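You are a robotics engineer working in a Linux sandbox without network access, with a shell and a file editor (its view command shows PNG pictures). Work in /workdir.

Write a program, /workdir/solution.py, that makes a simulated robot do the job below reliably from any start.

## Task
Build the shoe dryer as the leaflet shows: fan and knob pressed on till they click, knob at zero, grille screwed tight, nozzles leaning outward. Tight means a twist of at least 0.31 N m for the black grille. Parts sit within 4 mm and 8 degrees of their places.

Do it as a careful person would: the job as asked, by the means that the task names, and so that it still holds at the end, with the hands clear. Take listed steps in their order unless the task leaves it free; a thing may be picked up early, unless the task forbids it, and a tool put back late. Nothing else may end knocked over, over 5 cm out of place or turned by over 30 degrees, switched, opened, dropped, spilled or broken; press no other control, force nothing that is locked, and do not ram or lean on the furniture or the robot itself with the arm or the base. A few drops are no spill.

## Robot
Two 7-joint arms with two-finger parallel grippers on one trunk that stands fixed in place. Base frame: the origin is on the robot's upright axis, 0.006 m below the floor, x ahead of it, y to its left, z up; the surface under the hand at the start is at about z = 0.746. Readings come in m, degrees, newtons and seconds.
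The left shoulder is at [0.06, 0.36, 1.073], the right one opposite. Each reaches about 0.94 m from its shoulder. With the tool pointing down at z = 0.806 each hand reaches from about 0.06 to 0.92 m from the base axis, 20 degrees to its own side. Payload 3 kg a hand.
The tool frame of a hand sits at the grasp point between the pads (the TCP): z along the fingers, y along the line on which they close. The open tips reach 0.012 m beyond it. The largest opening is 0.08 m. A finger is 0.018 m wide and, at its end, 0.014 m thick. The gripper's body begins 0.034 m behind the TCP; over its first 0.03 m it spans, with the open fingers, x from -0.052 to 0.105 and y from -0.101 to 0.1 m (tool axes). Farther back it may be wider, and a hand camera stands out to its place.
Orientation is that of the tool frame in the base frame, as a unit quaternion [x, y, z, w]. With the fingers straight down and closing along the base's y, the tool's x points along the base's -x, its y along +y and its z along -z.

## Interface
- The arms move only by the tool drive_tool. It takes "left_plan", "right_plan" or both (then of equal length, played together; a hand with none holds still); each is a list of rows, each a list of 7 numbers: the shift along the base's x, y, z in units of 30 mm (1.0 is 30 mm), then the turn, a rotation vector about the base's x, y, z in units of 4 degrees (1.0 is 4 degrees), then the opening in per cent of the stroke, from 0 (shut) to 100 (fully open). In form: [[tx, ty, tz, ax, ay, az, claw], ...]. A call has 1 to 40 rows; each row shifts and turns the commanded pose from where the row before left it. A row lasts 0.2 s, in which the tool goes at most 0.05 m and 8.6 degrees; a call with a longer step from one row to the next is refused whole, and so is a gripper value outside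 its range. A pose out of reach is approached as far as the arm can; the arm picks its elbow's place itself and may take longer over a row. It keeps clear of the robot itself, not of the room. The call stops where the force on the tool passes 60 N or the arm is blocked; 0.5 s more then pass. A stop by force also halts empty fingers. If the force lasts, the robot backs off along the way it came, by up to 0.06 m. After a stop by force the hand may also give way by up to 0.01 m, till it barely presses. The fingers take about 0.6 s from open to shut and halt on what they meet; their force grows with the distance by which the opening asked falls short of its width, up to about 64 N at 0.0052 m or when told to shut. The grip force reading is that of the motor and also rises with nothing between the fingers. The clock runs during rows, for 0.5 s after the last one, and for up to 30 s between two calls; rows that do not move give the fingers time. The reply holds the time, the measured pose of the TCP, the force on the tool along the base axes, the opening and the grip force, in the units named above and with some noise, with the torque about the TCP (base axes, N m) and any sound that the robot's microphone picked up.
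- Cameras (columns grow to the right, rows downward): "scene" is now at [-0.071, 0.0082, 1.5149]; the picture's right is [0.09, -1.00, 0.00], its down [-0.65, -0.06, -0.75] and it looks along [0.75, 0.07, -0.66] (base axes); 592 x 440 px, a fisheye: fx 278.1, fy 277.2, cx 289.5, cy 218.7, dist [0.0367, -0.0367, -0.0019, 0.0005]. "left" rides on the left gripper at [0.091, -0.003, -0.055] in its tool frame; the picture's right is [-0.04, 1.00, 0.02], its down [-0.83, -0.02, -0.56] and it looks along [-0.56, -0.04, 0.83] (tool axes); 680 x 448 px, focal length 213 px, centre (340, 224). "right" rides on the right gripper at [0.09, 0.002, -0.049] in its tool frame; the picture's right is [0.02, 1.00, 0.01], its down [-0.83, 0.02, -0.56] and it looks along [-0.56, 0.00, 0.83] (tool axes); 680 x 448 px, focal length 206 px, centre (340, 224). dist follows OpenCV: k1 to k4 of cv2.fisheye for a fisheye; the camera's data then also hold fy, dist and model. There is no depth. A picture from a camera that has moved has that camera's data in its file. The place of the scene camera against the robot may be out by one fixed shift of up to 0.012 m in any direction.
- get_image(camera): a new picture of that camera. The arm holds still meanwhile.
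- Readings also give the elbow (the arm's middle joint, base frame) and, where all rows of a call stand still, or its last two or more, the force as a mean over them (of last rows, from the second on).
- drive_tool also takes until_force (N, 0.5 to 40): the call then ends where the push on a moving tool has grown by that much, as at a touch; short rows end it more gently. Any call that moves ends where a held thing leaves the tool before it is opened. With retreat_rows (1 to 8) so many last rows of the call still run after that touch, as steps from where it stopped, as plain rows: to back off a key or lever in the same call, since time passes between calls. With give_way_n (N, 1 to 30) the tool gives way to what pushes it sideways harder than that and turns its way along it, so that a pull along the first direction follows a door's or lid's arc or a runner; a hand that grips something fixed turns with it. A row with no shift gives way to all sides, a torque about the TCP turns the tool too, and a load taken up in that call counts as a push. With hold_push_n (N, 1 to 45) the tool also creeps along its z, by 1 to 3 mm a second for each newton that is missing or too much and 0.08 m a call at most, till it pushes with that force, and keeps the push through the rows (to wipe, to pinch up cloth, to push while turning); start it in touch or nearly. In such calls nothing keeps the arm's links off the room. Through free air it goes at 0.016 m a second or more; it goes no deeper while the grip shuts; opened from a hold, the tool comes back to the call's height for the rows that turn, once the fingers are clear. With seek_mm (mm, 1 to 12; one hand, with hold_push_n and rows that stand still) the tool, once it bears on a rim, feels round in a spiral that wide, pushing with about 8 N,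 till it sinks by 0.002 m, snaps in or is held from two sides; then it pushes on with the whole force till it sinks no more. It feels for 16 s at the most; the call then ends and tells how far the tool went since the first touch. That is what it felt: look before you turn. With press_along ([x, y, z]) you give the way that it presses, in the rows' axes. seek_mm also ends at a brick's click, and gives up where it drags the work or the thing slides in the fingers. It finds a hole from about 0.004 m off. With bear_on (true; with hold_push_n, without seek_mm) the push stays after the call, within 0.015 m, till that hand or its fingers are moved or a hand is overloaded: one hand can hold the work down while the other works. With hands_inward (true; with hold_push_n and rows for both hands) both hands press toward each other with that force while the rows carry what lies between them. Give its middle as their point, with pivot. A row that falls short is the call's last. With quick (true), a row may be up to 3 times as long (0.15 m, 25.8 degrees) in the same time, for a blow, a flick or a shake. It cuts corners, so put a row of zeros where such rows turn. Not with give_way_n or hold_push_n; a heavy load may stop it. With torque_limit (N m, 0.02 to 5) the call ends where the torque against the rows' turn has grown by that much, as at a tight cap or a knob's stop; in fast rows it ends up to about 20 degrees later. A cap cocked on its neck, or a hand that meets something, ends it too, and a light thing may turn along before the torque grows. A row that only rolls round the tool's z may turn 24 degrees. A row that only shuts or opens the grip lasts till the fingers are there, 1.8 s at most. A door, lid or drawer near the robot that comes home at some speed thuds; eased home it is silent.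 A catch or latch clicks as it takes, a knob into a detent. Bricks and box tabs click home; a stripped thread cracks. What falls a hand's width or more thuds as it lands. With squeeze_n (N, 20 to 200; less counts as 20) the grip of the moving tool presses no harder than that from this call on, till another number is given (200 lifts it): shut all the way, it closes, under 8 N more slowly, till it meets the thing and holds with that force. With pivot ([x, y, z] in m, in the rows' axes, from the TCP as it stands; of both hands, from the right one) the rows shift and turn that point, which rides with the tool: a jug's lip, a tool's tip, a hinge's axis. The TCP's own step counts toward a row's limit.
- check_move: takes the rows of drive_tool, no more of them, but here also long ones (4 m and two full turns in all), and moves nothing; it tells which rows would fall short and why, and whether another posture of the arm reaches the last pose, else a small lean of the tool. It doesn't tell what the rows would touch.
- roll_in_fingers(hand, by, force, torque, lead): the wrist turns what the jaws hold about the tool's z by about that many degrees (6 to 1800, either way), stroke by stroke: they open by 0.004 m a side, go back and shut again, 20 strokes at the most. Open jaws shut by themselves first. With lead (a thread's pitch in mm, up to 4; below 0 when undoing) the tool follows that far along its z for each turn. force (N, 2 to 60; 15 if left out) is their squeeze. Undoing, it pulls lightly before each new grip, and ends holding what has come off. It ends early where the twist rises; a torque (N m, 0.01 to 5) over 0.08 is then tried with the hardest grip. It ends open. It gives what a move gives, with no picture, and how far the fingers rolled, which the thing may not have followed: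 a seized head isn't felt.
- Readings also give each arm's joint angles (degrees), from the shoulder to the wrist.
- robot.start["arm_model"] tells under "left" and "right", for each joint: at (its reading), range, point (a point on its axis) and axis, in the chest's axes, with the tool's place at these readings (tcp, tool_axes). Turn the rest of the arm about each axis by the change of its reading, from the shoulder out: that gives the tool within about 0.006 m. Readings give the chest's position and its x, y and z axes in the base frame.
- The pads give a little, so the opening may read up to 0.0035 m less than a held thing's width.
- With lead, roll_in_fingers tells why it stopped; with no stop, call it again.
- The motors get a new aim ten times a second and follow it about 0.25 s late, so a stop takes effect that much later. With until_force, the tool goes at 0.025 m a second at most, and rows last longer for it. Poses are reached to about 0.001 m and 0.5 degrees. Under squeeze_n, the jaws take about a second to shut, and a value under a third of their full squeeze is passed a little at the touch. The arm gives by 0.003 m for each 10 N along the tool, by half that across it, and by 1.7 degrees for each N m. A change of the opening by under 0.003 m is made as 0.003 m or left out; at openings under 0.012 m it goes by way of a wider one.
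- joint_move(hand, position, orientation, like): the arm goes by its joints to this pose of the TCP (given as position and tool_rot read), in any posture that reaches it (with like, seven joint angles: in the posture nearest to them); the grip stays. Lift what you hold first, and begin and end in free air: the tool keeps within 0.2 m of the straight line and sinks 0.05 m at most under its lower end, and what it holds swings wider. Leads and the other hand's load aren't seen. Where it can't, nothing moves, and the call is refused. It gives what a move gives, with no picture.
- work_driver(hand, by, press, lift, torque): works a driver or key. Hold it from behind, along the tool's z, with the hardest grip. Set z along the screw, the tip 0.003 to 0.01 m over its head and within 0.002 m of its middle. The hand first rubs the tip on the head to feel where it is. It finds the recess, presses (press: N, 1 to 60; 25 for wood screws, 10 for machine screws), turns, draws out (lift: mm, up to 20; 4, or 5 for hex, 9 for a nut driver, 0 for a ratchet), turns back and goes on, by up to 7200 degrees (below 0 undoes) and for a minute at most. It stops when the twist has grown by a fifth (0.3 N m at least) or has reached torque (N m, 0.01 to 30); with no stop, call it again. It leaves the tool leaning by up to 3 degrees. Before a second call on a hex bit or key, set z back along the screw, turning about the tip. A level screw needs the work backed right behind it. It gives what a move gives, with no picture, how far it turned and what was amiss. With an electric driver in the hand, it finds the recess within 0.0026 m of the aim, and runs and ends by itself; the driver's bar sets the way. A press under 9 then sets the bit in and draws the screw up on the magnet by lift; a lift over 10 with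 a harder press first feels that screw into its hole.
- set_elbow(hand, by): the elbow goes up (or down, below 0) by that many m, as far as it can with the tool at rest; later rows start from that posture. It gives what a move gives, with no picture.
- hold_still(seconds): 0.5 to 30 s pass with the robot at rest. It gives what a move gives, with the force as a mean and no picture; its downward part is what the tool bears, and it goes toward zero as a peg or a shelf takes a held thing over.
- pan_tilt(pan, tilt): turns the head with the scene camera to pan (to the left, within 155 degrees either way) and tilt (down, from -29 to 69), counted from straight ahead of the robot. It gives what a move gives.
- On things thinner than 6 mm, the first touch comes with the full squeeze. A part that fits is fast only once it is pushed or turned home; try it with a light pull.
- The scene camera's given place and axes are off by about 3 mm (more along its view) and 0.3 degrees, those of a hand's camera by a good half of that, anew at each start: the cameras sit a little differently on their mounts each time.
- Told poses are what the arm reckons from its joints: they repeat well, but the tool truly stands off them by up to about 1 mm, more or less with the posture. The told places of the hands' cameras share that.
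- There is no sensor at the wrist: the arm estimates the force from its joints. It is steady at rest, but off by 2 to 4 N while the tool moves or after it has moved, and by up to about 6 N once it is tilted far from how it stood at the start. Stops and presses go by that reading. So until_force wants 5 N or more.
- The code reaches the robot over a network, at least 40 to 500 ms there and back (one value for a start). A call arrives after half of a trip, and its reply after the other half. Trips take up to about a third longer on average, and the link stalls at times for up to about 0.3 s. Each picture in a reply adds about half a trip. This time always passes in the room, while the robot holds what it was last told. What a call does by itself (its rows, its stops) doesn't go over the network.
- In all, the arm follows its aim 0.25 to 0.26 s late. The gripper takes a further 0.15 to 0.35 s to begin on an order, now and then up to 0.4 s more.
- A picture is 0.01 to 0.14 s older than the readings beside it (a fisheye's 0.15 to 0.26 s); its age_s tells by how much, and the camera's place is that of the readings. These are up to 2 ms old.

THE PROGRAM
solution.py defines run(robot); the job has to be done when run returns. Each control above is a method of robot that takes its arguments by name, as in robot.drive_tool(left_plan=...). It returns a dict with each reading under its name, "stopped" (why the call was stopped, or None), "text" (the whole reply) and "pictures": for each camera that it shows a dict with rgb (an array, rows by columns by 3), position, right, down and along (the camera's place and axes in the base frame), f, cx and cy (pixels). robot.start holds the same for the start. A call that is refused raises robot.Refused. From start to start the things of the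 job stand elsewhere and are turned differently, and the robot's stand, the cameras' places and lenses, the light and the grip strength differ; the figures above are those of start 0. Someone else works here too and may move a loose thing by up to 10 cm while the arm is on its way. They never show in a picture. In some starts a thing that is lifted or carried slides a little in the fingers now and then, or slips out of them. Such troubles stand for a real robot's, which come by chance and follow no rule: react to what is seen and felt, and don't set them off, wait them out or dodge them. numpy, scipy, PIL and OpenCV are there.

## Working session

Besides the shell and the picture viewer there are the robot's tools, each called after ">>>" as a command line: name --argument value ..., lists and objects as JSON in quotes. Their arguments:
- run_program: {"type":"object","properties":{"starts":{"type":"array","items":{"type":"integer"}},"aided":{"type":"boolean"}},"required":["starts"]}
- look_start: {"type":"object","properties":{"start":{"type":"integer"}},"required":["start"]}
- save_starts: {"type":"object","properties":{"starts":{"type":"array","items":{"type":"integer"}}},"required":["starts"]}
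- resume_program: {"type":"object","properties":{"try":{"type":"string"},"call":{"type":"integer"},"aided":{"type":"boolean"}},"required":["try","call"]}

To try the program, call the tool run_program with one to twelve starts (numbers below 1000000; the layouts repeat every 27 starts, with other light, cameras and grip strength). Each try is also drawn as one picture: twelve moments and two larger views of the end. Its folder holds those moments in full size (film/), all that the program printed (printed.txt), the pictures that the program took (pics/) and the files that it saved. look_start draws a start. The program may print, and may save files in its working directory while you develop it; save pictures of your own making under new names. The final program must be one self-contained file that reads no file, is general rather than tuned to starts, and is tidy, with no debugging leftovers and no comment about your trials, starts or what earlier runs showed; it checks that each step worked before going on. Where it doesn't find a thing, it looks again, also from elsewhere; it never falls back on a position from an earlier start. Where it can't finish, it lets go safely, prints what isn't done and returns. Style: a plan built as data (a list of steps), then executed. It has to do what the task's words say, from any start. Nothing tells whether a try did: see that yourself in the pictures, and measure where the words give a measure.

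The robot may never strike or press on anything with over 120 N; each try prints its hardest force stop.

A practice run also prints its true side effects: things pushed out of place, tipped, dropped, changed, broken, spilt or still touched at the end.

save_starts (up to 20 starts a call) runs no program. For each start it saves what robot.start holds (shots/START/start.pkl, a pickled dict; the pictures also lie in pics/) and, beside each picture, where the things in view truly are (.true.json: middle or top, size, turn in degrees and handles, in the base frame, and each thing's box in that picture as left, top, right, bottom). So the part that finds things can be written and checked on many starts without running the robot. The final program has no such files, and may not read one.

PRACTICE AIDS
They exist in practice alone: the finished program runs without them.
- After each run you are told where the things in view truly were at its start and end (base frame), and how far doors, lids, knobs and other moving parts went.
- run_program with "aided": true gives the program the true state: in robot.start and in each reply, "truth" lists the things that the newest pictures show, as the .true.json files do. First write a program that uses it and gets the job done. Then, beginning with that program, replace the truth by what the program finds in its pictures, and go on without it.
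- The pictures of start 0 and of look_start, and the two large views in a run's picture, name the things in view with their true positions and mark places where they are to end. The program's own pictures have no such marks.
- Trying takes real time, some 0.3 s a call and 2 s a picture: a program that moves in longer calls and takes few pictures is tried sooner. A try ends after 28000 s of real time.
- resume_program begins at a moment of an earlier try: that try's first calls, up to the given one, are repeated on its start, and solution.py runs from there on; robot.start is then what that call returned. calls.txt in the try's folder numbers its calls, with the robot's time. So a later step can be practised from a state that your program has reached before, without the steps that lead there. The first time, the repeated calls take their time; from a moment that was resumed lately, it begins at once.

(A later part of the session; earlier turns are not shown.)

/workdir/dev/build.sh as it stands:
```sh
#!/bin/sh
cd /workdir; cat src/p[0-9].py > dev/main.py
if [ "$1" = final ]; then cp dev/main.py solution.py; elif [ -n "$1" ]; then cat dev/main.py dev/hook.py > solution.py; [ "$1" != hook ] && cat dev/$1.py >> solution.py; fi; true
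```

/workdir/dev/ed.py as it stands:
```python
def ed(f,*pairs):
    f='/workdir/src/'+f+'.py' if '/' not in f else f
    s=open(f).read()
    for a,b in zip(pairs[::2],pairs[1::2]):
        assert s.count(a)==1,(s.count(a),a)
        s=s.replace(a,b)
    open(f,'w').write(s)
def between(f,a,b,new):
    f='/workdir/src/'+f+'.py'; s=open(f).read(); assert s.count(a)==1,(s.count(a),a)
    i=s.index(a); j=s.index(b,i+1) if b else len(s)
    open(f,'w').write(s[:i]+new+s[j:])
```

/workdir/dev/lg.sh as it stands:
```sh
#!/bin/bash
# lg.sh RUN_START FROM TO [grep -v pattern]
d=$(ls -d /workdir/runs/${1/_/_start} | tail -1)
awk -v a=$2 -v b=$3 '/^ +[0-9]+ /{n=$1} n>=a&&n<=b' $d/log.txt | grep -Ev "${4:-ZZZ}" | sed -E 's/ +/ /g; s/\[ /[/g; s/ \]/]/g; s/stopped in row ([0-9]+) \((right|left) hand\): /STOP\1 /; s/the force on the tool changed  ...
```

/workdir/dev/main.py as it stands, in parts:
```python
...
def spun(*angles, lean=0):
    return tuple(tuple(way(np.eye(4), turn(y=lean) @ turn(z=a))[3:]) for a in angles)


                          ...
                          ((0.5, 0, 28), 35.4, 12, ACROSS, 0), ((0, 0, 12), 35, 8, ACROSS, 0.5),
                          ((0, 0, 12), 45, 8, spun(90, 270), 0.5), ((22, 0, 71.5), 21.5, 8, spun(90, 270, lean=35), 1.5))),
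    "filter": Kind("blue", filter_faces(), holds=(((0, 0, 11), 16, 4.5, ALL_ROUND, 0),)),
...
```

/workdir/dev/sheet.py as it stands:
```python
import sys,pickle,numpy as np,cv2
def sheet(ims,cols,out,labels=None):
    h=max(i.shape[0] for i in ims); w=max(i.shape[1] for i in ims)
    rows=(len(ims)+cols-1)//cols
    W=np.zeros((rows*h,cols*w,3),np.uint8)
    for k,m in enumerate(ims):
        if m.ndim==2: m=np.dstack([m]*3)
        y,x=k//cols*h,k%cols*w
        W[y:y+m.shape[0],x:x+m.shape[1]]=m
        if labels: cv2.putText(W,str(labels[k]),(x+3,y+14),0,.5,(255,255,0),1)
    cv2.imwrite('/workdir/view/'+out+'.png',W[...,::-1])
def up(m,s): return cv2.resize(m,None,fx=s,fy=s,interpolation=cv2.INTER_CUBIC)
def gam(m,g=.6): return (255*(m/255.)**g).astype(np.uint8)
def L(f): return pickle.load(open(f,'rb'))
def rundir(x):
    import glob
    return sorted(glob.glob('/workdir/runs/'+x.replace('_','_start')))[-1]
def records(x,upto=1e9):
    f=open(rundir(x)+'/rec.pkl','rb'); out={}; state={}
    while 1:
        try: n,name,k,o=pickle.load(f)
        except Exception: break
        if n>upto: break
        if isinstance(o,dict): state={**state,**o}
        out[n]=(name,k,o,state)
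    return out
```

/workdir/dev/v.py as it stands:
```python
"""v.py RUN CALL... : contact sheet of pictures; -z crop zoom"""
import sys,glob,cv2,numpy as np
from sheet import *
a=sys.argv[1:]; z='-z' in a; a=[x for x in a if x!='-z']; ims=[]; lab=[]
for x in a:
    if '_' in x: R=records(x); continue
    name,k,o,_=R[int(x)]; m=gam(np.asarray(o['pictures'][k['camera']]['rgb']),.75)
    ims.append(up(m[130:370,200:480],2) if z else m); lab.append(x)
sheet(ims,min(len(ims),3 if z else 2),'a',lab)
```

```bash
cd /workdir/dev && cat > /tmp/e.py <<'E'
from ed import *
ed('p1','''((0, 0, 12), 45, 8, spun(90, 270), 0.5), ((22, 0, 71.5), 21.5, 8, spun(90, 270, lean=35), 1.5))),''','''((0, 0, 12), 45, 8, spun(90, 270), 0.5), ((22, 0, 71.5), 21.5, 8, spun(90, 270, lean=35), 1.5),
                          *(((27, y, 78), 19.6, 6, spun(a, lean=36), 2.5) for y, a in product((-8, 8), (90, 270))))),''')
E
python3 - < /tmp/e.py; ./build.sh; grep -E "ROUTE|^!!|^==" ../runs/023_start14/log.txt | sed -E 's/ +/ /g' | tail -17 | cut -c1-150; W=170 ./lg.sh 023_14 590 698 "img|follow base" | grep -E "held|follow|short [-0-9]" | awk 'NR<14 || NR>84'
```

```text
 ROUTE short duct [706. -67.7 792. ] pick right g109 lean5 insert right g109 lean5
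== STEP first low nozzle 0 call 519 t 692.3 cpu 59
 ROUTE nozzle [727.1 331.3 804. ] pick left g16 lean0 insert left g16 lean0
== STEP second low nozzle 0 call 549 t 730.4 cpu 60
 ROUTE nozzle [737.4 618.7 761.6] pick left g292 lean9 hand_over right g16 lean74 insert right g16 lean0
!! second low nozzle: the part does not go in
== STEP second low nozzle 1 call 698 t 932.0 cpu 70
== STEP first short duct 1 call 723 t 965.0 cpu 75
 ROUTE short duct [722.5 -21. 828. ] pick right g806 lean54 insert right g806 lean55
!! first short duct: the short duct is not where it was
== STEP first short duct 2 call 733 t 991.4 cpu 83
 ROUTE short duct [ 756.6 -118.8 768.2] pick left g512 lean40 set_down left g512 lean50
 ROUTE short duct [412.7 -74.9 784.6] pick left g110 lean0 insert left g110 lean0
== STEP second low nozzle 1 call 799 t 1083.2 cpu 89
 ROUTE nozzle [393.8 74. 795.3] pick right g16 lean0 insert right g16 lean0
!! The shoe dryer is built.
!! time 1148.5 cpu 91
 held nozzle 0.63 0.72 [-0.2 -0.2 0. 0. -0. -0.] err [0.5 -0.4 0.1] yaw -0 tilt 0.0/0
 follow short duct None [0. 0. 0. 0. 0. 0.] err [-21.9 166.8 -0.6] yaw 46 tilt 0.0/0 
 held nozzle 0.66 0.67 [-0. 0.5 0. 0. 0. 0.] err [0.1 -0.7 -0.] yaw -0 tilt 0.1/0
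 follow short duct None [0. 0. 0. 0. 0. 0.] err [-22.2 166.8 -0.6] yaw 46 tilt 0.0/0 
 short -0.6
 held nozzle 0.64 0.68 [-0.1 -0.2 0. 0. -0. 0.1] err [-0.1 -0.1 0.7] yaw -0 tilt 0.1/0
 follow short duct None [0. 0. 0. 0. 0. 0.] err [-22. 167.1 -0.6] yaw 46 tilt 0.0/0 
 short -0.8
 held nozzle 0.66 0.7 [-0.1 0.2 0. 0. -0. 0.] err [0.2 -0.5 -0.1] yaw -1 tilt 0.1/0
 follow short duct None [0. 0. 0. 0. 0. 0.] err [-22.2 167. -0.6] yaw 46 tilt 0.0/0 
 short -0.1
 held nozzle 0.66 0.69 [-0.1 -0.4 0. 0. -0. -0.] err [0.4 -0.5 0.3] yaw -1 tilt 0.1/0
 follow short duct None [0. 0. 0. 0. 0. 0.] err [-22.2 167.2 -0.6] yaw 46 tilt 0.0/0 
 follow short duct None [0. 0. 0. 0. 0. 0.] err [-22.3 166.8 -0.6] yaw 46 tilt 0.0/0 
 short -0.3
 held nozzle 0.67 0.67 [-0.1 -0.1 -0. -0. -0. 0.1] err [-0.2 0.2 -0.] yaw -0 tilt 0.3/0
 follow short duct None [0. 0. 0. 0. 0. 0.] err [-22.3 167. -0.6] yaw 46 tilt 0.0/0 
 short -0.7
```

```bash
cd /workdir/dev && W=150 ./lg.sh 023_14 480 503 "fly/travel|travel/reach" | head -48; python3 v.py 023_14 $(W=150 ./lg.sh 023_14 486 503 | grep img | awk '{print $1}' | tail -4)
```

```text
 481 img right approach/watch/look
 follow short duct 0.55 [0.6 -0.3 -0.1 0. 0.1 0.5] err [0.3 -0.7 0.1] yaw 0 tilt 0.1/0 
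 482 t647 R approach/reach/drive 1 [0.7 -0.5 -17.1] -> [732.3 -152.1 848.5] F [1.1 1.9 -1.9] Tz 0.13 w46.8 E12
 483 t649 R approach/lower/drive 8 [-0. -0.2 -35.3] until_force=6 -> [732.6 -152.4 813.4] F [0.2 0.2 1.1] Tz 0.27 w46.8 E13
 short -0.0
 484 img right approach/watch/look
 follow short duct 0.47 [0.3 0.1 -0.3 0. -0. -0.1] err [0.6 -0.6 -0.2] yaw 0 tilt 0.1/0 
 485 t651 R take_hold/close_on/grip 1 [0. 0. 0.] -> [732.6 -152.4 813.6] F [0.1 0. 1.] Tz 0.27 w36.9 E13
 486 img right pick/watch/look
 held short duct 0.48 0.51 [-0. 0.2 0. 0. -0. -0.] err [0.7 -0.4 -0.2] yaw 0 tilt 0.1/0
 487 t652 R pick/reach/drive 3 [0.2 0.2 16.1] -> [732.7 -152.3 829.3] F [1. 2.7 -2.5] Tz -0.02 w36.9 E12
 488 img right pick/watch/look
 held short duct 0.45 0.46 [-0.1 -0.2 -0. 0. 0. -0.] err [0.8 -0.5 -0.5] yaw 0 tilt 0.1/0
 489 t654 R carry/travel/drive 11 [-47.7 164.9 269.] -> [732.5 -151.8 953.7] F [-0.3 0.7 -2.2] Tz 0.17 w0.0 E10 STOP4 the held thing left the tool; th
!! first short duct: the part has left the fingers
== STEP first short duct 1 call 489 t 653.9 cpu 57
 492 img right look_around/look_at/look
 494 img right look_around/look_at/look
 497 img right look_around/look_at/look
 follow short duct 0.63 [-0.2 -1. 1.9 0. 0. -0.3] err [0. -0.7 -0.] yaw 1 tilt 0.1/0 
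 follow cartridge 0.89 [0. -0. 0.1 -0. 0. -0.] err [-0.4 -0.3 0.1] yaw -0 tilt 0.5/0 
 follow long duct 0.74 [-0.3 0.7 -0. -0.1 0. 0.3] err [0.1 -1. -0.5] yaw 0 tilt 0.1/0 
 follow nozzle 0.53 [-0.3 0.7 0.6 0.7 -0.3 0.1] err [-0.5 -0.9 0.5] yaw -1 tilt 0.8/0 
== STEP second short duct 0 call 497 t 664.9 cpu 57
 ROUTE short duct [706. -67.7 792.] pick right g109 lean5 insert right g109 lean5
 498 t668 R approach/travel/drive 9 [-0.1 21.1 40.5] -> [710.8 -77.2 1059.7] F [0.6 -0.1 -0.1] Tz -0.04 w45.9 E21
 499 t671 R approach/travel/drive 9 [-4.5 9.4 -53.3] -> [705.7 -67.8 1005.8] F [1.7 1.7 -1.7] Tz 0.24 w45.9 E53
 501 img right approach/watch/look
 follow short duct 0.64 [0.5 0.9 -0.1 -0.1 -0.1 -0.8] err [0.5 0.3 -0.1] yaw -0 tilt 0.0/0 
 502 t674 R approach/reach/drive 1 [0.4 1. -17.1] -> [706.5 -66.3 848.5] F [0.6 1.5 -0.7] Tz 0.13 w45.9 E63
 503 t676 R approach/lower/drive 8 [-0. -0.1 -35.4] until_force=6 -> [706.8 -67.2 813.3] F [1.1 1.3 0.5] Tz 0.17 w45.9 E63
 short 0.1
```

View /workdir/view/a.png

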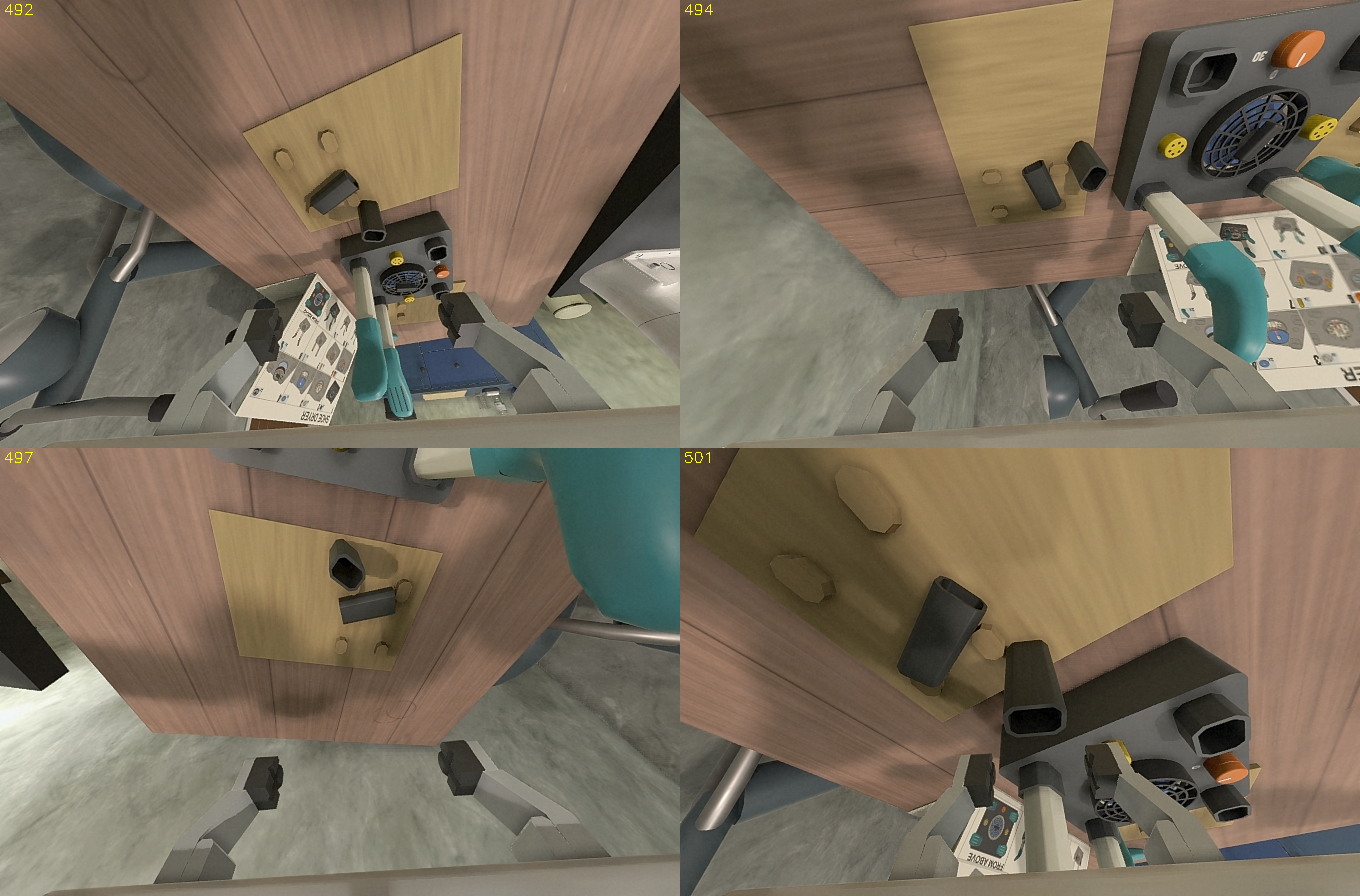

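```bash
cd /workdir; wc -l src/*.py; cat dev/build.sh; cat src/p1.py
```

```text
  310 src/p1.py
  360 src/p2.py
  256 src/p3.py
  757 src/p4.py
 1683 total
#!/bin/sh
cd /workdir; cat src/p[0-9].py > dev/main.py
if [ "$1" = final ]; then cp dev/main.py solution.py; elif [ -n "$1" ]; then cat dev/main.py dev/hook.py > solution.py; [ "$1" != hook ] && cat dev/$1.py >> solution.py; fi; true
"""Builds the shoe dryer of the leaflet.

Every thing is found by fitting its shape to the pictures of the hand cameras. For each step of PLAN a grip is
chosen that suits both where the part lies and where it goes, if need be by way of the table or the other hand.
Lengths are in mm, angles in degrees, and poses are 4 x 4 matrices in the robot's base frame.
"""
from dataclasses import dataclass
from functools import cached_property, reduce
from itertools import product

import cv2
import numpy as np
from numpy.linalg import inv, norm
from scipy.spatial import ConvexHull, cKDTree
from scipy.spatial.transform import Rotation


# ------------------------------------------------------------------------------------------------------ the plan

@dataclass(frozen=True)
class Step:
    name: str
    kind: str
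    seat: tuple           # the middle of the part's underside on the dryer's base, whose dial is at -y
    depth: float          # how far the part slides in before it sits
    turns: tuple          # the turns on the base that are all as the leaflet shows
    finish: str = "rest"  # rest, click or screw
    onto: str = None      # the step whose part carries this one, where that is not the base


ANY_TURN = tuple(range(0, 360, 15))
PLAN = [
    Step("fan", "fan", (0, 0, 30.4), 10.7, ANY_TURN, "click"),
    Step("filter", "filter", (0, 0, 60), 9.3, ANY_TURN),
    Step("grille", "grille", (0, 0, 61), 8.3, ANY_TURN, "screw"),
    Step("knob", "knob", (0, -83, 60.5), 8.7, (0,), "click"),
    Step("first cartridge", "cartridge", (-86, 0, 26), 34, ANY_TURN),
    Step("second cartridge", "cartridge", (86, 0, 26), 34, ANY_TURN),
    Step("first long duct", "long duct", (-86, 76, 60), 22, (0, 180)),
    Step("second long duct", "long duct", (86, 76, 60), 22, (0, 180)),
    Step("first high nozzle", "nozzle", (86, 76, 180), 20, (0,), onto="second long duct"),
    Step("second high nozzle", "nozzle", (-86, 76, 180), 20, (180,), onto="first long duct"),
    Step("first short duct", "short duct", (-86, -76, 60), 22, (0, 180)),
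    Step("second short duct", "short duct", (86, -76, 60), 22, (0, 180)),
    Step("first low nozzle", "nozzle", (86, -76, 120), 20, (0,), onto="second short duct"),
    Step("second low nozzle", "nozzle", (-86, -76, 120), 20, (180,), onto="first short duct"),
]


class Setback(Exception):
    """Something did not go as planned: the step has to look again and start over."""


# ------------------------------------------------------------------------------------------------------ geometry

RANDOM = np.random.default_rng(0)


def frame(change):
    """Poses from rows of three shifts and a rotation vector."""
    change = np.asarray(change, float)
    pose = np.tile(np.eye(4), change.shape[:-1] + (1, 1))
    turned = Rotation.from_rotvec(change[..., 3:].reshape(-1, 3), degrees=True).as_matrix()
    pose[..., :3, :3] = turned.reshape(change.shape[:-1] + (3, 3))
    pose[..., :3, 3] = change[..., :3]
    return pose


def shift(x=0, y=0, z=0):
    return frame(np.stack(np.broadcast_arrays(x, y, z, 0, 0, 0), -1))


def turn(x=0, y=0, z=0):
    return frame(np.stack(np.broadcast_arrays(0, 0, 0, x, y, z), -1))


def moved(pose, points):
    return points @ np.swapaxes(pose[..., :3, :3], -1, -2) + pose[..., None, :3, 3]


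def way(start, end):
    """The shift and the rotation vector, in base axes, that lead from one pose to another."""
    turned = Rotation.from_matrix(end[..., :3, :3] @ np.swapaxes(start[..., :3, :3], -1, -2))
    return np.concatenate([(end - start)[..., :3, 3], turned.as_rotvec(degrees=True)], -1)


def nudged(pose, change):
    """The pose after a shift and a turn about its own origin, both in base axes."""
    origin = shift(*np.moveaxis(pose[..., :3, 3], -1, 0))
    return origin @ frame(change) @ inv(origin) @ pose


def angle(a, b):
    return np.degrees(np.arccos(np.clip((a * b).sum(-1), -1, 1)))


def lattice(*axes):
    return np.stack(np.meshgrid(*axes, indexing="ij"), -1).reshape(-1, len(axes)).astype(float)


def circle(radius, z, count=32):
    around = np.arange(count) * 2 * np.pi / count
    radius *= 1 + (np.pi / count) ** 2 / 3
    return np.stack([radius * np.cos(around), radius * np.sin(around), np.full(count, z)], 1)


def octagon(a, b, cut, z):
    half = np.array([(a, b - cut, z), (a - cut, b, z), (cut - a, b, z), (-a, b - cut, z)])
    return np.concatenate([half, half * (-1, -1, 1)])


def oblong(x0, x1, y0, y1, z):
    return np.array([(x1, y1, z), (x0, y1, z), (x0, y0, z), (x1, y0, z)], float)


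def rounded(a, b, radius, z):
    ring = np.tile(circle(radius, z, 36), (2, 1))
    middles = oblong(radius - a, a - radius, radius - b, b - radius, 0)
    return np.concatenate([ring[9 * k:9 * k + 10] + middle for k, middle in enumerate(middles)])


def loft(rings, closed=True):
    """The triangles of a skin over rings of equally many points."""
    rings = np.array(rings, float)
    after = np.roll(rings, -1, 1)
    faces = [np.stack(corners, 2).reshape(-1, 3, 3)
             for corners in ((rings[:-1], after[:-1], after[1:]), (rings[:-1], after[1:], rings[1:]))]
    return np.concatenate(faces + ([patch(rings[0, ::-1]), patch(rings[-1])] if closed else []))


def patch(ring):
    return np.stack(np.broadcast_arrays(ring[0], ring[1:-1], ring[2:]), 1)


def lathe(profile, count=32, closed=True):
    return loft([circle(radius, z, count) for radius, z in profile], closed)


def tube(outer, inner, z0, z1):
    return loft([octagon(*size, z) for size, z in ((inner, z1), (inner, z0), (outer, z0), (outer, z1), (inner, z1))],
                closed=False)


def block(x0, x1, y0, y1, z0, z1):
    return loft([oblong(x0, x1, y0, y1, z) for z in (z0, z1)])


def scatter(faces, density):
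    """Points strewn over triangles, so many to the square mm."""
    area = norm(np.cross(faces[:, 1] - faces[:, 0], faces[:, 2] - faces[:, 0]), axis=1) / 2
    chosen = RANDOM.choice(len(faces), int(area.sum() * density), p=area / area.sum())
    return np.einsum("nk,nkj->nj", RANDOM.dirichlet((1, 1, 1), len(chosen)), faces[chosen])


# ---------------------------------------------------------------------------------------------------- the things

def base_faces():
    body = [rounded(120, 110, 12, 3), rounded(120, 110, 12, 60), circle(43, 60, 40), circle(43, 26, 40)]
    socket = tube((23, 18, 8), (19.4, 14.4, 6), 60, 82)
    return [loft(body), patch(circle(16, 30, 20)), lathe([(3, 60), (3, 68.5)], 12) + (0, -83, 0),
            lathe([(49.3, 60), (49.3, 69.3), (46.5, 69.3), (46.5, 60)], 40, closed=False),
            *(socket + (x, y, 0) for x, y in product((-86, 86), (-76, 76))),
            *(patch(circle(13.4, 60, 24)) + (x, 0, 0) for x in (-86, 86))]


def leaflet_faces():
    return [moved(turn(y=-60), block(0, 322, -210, 210, 0, 0.5))]


def fan_faces():
    blade = loft([[(39, 4.3, z), (26.6, -1, z), (26.6, -2.6, z), (39, 2.7, z)] for z in (2, 14)])
    return [lathe([(40, 0), (40, 2), (9, 2), (9, 27)]), *(moved(turn(z=a), blade) for a in range(0, 360, 30))]


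def filter_faces():
    return [lathe([(45.6, 0), (45.6, 4)], 40), patch(circle(42, 4, 40)), lathe([(8, 4), (8, 15)], 20)]


def grille_faces():
    hoops = [lathe([(a, z), (b, z), (b, 21), (a, 21), (a, z)], 36, closed=False)
             for a, b, z in ((50.4, 53, 0), (40, 42, 19), (31, 33, 19), (22, 24, 19))]
    spokes = [moved(turn(z=a), block(13, 51, -1.2, 1.2, 19, 21)) for a in range(0, 360, 30)]
    return [lathe([(14, 19), (14, 21)], 20), block(-21, 21, -6.2, 6.2, 21, 34), *hoops, *spokes]


def knob_faces():
    return [lathe([(13.7, 0), (13.7, 15), (13.3, 16.7)]), patch(oblong(-1.2, 1.2, 2, 12.5, 17.5))]


def cartridge_faces():
    return [lathe([(12.5, 0.2), (12.8, 2), (12.8, 48), (12.5, 49.8)])]


def duct_faces(length):
    return [tube((19, 14, 6.2), (16, 11, 4.4), 0, length)]


def nozzle_faces():
    sections = [(-0.4, 22, 0, 22.9, 17.6), (0.9, 33, 6, 20.2, 17.8), (4.4, 43.9, 14, 17.3, 18.8),
                (10.6, 55.7, 24, 13.2, 21.2), (19.7, 68.6, 32, 11.2, 22.9), (29.7, 81.5, 36, 9.3, 23),
                (39.2, 92.1, 38, 7, 21.3), (44.4, 98.6, 40, 6, 15.9), (45.9, 101.9, 40, 3, 10.5)]
    ring = circle(1, 0, 20).round(9)
    ring = np.sign(ring) * abs(ring / ring.max()) ** 0.51
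    mouth, collar = (19.4, 14.4, 6), (22.5, 17.5, 7.8)
    return [loft([octagon(*mouth, 19.5), octagon(*mouth, 0), octagon(*collar, 0), octagon(*collar, 22)]),
            loft([moved(shift(x, 0, z) @ turn(y=lean), ring * (a, b, 0)) for x, z, lean, a, b in sections])]


@dataclass(frozen=True)
class Kind:
    """A thing at its nominal size. Turns are rotation vectors."""
    colour: str
    faces: list
    rests: tuple = ((0, 0, 0),)  # the turns in which it lies on a table
    alike: tuple = ()            # turns that leave its outline much the same
    marks: tuple = ()            # light points, dark points and the turns that they alone tell apart
    holds: tuple = ()            # middle of the hold, width, how far the fingertips pass it, turns of the jaws, poorness
    swing: float = 180           # how far it may stand turned, either way
    reversible: bool = False     # whether either end may go in
    hollow: bool = False         # whether it may stand on a peg


def spun(*angles, lean=0):
    return tuple(tuple(way(np.eye(4), turn(y=lean) @ turn(z=a))[3:]) for a in angles)


def duct_kind(colour, length):
    places = ((length - 18, 12, 0), (18, 12, 0), (length - 12, 6, 0.4), (12, 6, 0.4), (length / 2, 6, 0.3))
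    return Kind(colour, duct_faces(length), (UPRIGHT, (90, 0, 0), (0, 90, 0)), spun(45, 90, 135),
                reversible=True, hollow=True,
                holds=tuple(((0, 0, z), width, beyond, spun(a, a + 180), poorness + a / 400)
                            for (z, beyond, poorness), (width, a) in product(places, ((28, 0), (38, 90)))))


UPRIGHT, OVERTURNED = (0, 0, 0), (180, 0, 0)
ACROSS, ALL_ROUND = spun(0, 180), spun(*range(0, 360, 30))
LABELS = np.concatenate([lattice((-3, -1, 1, 3), (-2, 0, 2), 60) + at for at in ((0, -63, 0), (-27, -81, 0), (27, -81, 0))])
POINTER = lattice((-0.3, 0.3), range(5, 12), 17)
KINDS = {
    "base": Kind("grey", base_faces(), alike=spun(90), marks=(LABELS, LABELS * (1, -1, 1), spun(180)),
                 holds=tuple(((x, y, 74), 36, 8, ACROSS, 0) for x, y in product((-86, 86), (-76, 76)))),
    "leaflet": Kind("paper", leaflet_faces(), swing=30),
    "nozzle": Kind("teal", nozzle_faces(), (UPRIGHT, UPRIGHT, (0, -131, 0), (0, 75, 0), (87, 0, 0), (-87, 0, 0)),
                   hollow=True,
                   holds=(((25, 0, 76), 46, 12, ACROSS, 0), ((31, 0, 83), 46, 5, ACROSS, 1), ((17, 0, 65), 45, 7, ACROSS, 0.7),
                          ((0.5, 0, 28), 35.4, 12, ACROSS, 0), ((0, 0, 12), 35, 8, ACROSS, 0.5),
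                          ((0, 0, 12), 45, 8, spun(90, 270), 0.5), ((22, 0, 71.5), 21.5, 8, spun(90, 270, lean=35), 1.5),
                          *(((27, y, 78), 19.6, 6, spun(a, lean=36), 2.5) for y, a in product((-8, 8), (90, 270))))),
    "filter": Kind("blue", filter_faces(), holds=(((0, 0, 11), 16, 4.5, ALL_ROUND, 0),)),
    "knob": Kind("orange", knob_faces(), marks=(POINTER, POINTER * (12, 1, 1), spun(*range(10, 360, 10))),
                 holds=(((0, 0, 11), 28, 6, ALL_ROUND, 0),)),
    "fan": Kind("white", fan_faces(), holds=(((0, 0, 21.5), 18, 5.5, ALL_ROUND, 0),)),
    "long duct": duct_kind("white", 140),
    "grille": Kind("black", grille_faces(), (UPRIGHT, OVERTURNED), spun(30, 60, 90, 120, 150),
                   holds=(((0, 0, 29), 12.4, 5.5, ACROSS, 0),)),
    "short duct": duct_kind("black", 80),
    "cartridge": Kind("yellow", cartridge_faces(), (UPRIGHT, (90, 0, 0), OVERTURNED),
                      marks=(np.vstack([circle(5, 50), circle(11, 50)]), circle(8.1, 50, 64), (OVERTURNED,)),
                      holds=(*(((0, 0, z), 25.6, 6, ALL_ROUND, 0) for z in (43, 8)),
                             ((0, 0, 25), 49.6, 6, ((90, 0, 0), (-90, 0, 0)), 0.5))),
}


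class Shape:
    """A kind of thing at the size of this kit, with its edges and points on and around it."""

    def __init__(self, name, scale):
        self.name, self.kind, self.scale = name, KINDS[name], scale
        self.faces = np.concatenate(self.kind.faces) * scale
        normals = np.cross(self.faces[:, 1] - self.faces[:, 0], self.faces[:, 2] - self.faces[:, 0])
        normals /= norm(normals, axis=1, keepdims=True) + 1e-12
        sides = {}
        for face, normal in zip(self.faces.round(4).tolist(), normals):
            for k in range(3):
                sides.setdefault(tuple(sorted((tuple(face[k]), tuple(face[k - 1])))), []).append(normal)
        flanks = np.array([(pair[0], pair[-1]) for pair in sides.values()])
        flat = np.where([len(pair) > 1 for pair in sides.values()], flanks.prod(1).sum(1), 0)
        bent = flat < 0.9999
        self.edges, self.flanks, self.sharp = np.array(list(sides))[bent], flanks[bent], flat[bent] < 0.8
        hull = ConvexHull(np.unique(self.faces.reshape(-1, 3), axis=0))
        self.corners = hull.points[hull.vertices]
        self.middle = (hull.min_bound + hull.max_bound) / 2
        self.radius = norm(self.corners - self.middle, axis=1).max()
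        self.skin = scatter(self.faces, min(1.0, 60 / self.radius))
        rim = max(5.0, self.radius / 10)
        near = RANDOM.uniform(hull.min_bound - 2 * rim, hull.max_bound + 2 * rim, (2000, 3))
        outside = (near @ hull.equations[:, :3].T + hull.equations[:, 3]).max(1)
        self.halo = near[abs(outside - 1.2 * rim) < 0.6 * rim][:90]
        self.core = self.middle + 0.92 * (self.skin[:70] - self.middle)

    def about_middle(self, change):
        return shift(*self.middle) @ change @ shift(*-self.middle)


@dataclass(eq=False)
class Thing:
    shape: Shape
    pose: np.ndarray

    @property
    def middle(self):
        return moved(self.pose, self.shape.middle)[0]

    @property
    def foot(self):
        return moved(self.pose, self.shape.corners)[:, 2].min()

    @property
    def top(self):
        return moved(self.pose, self.shape.corners)[:, 2].max()
```

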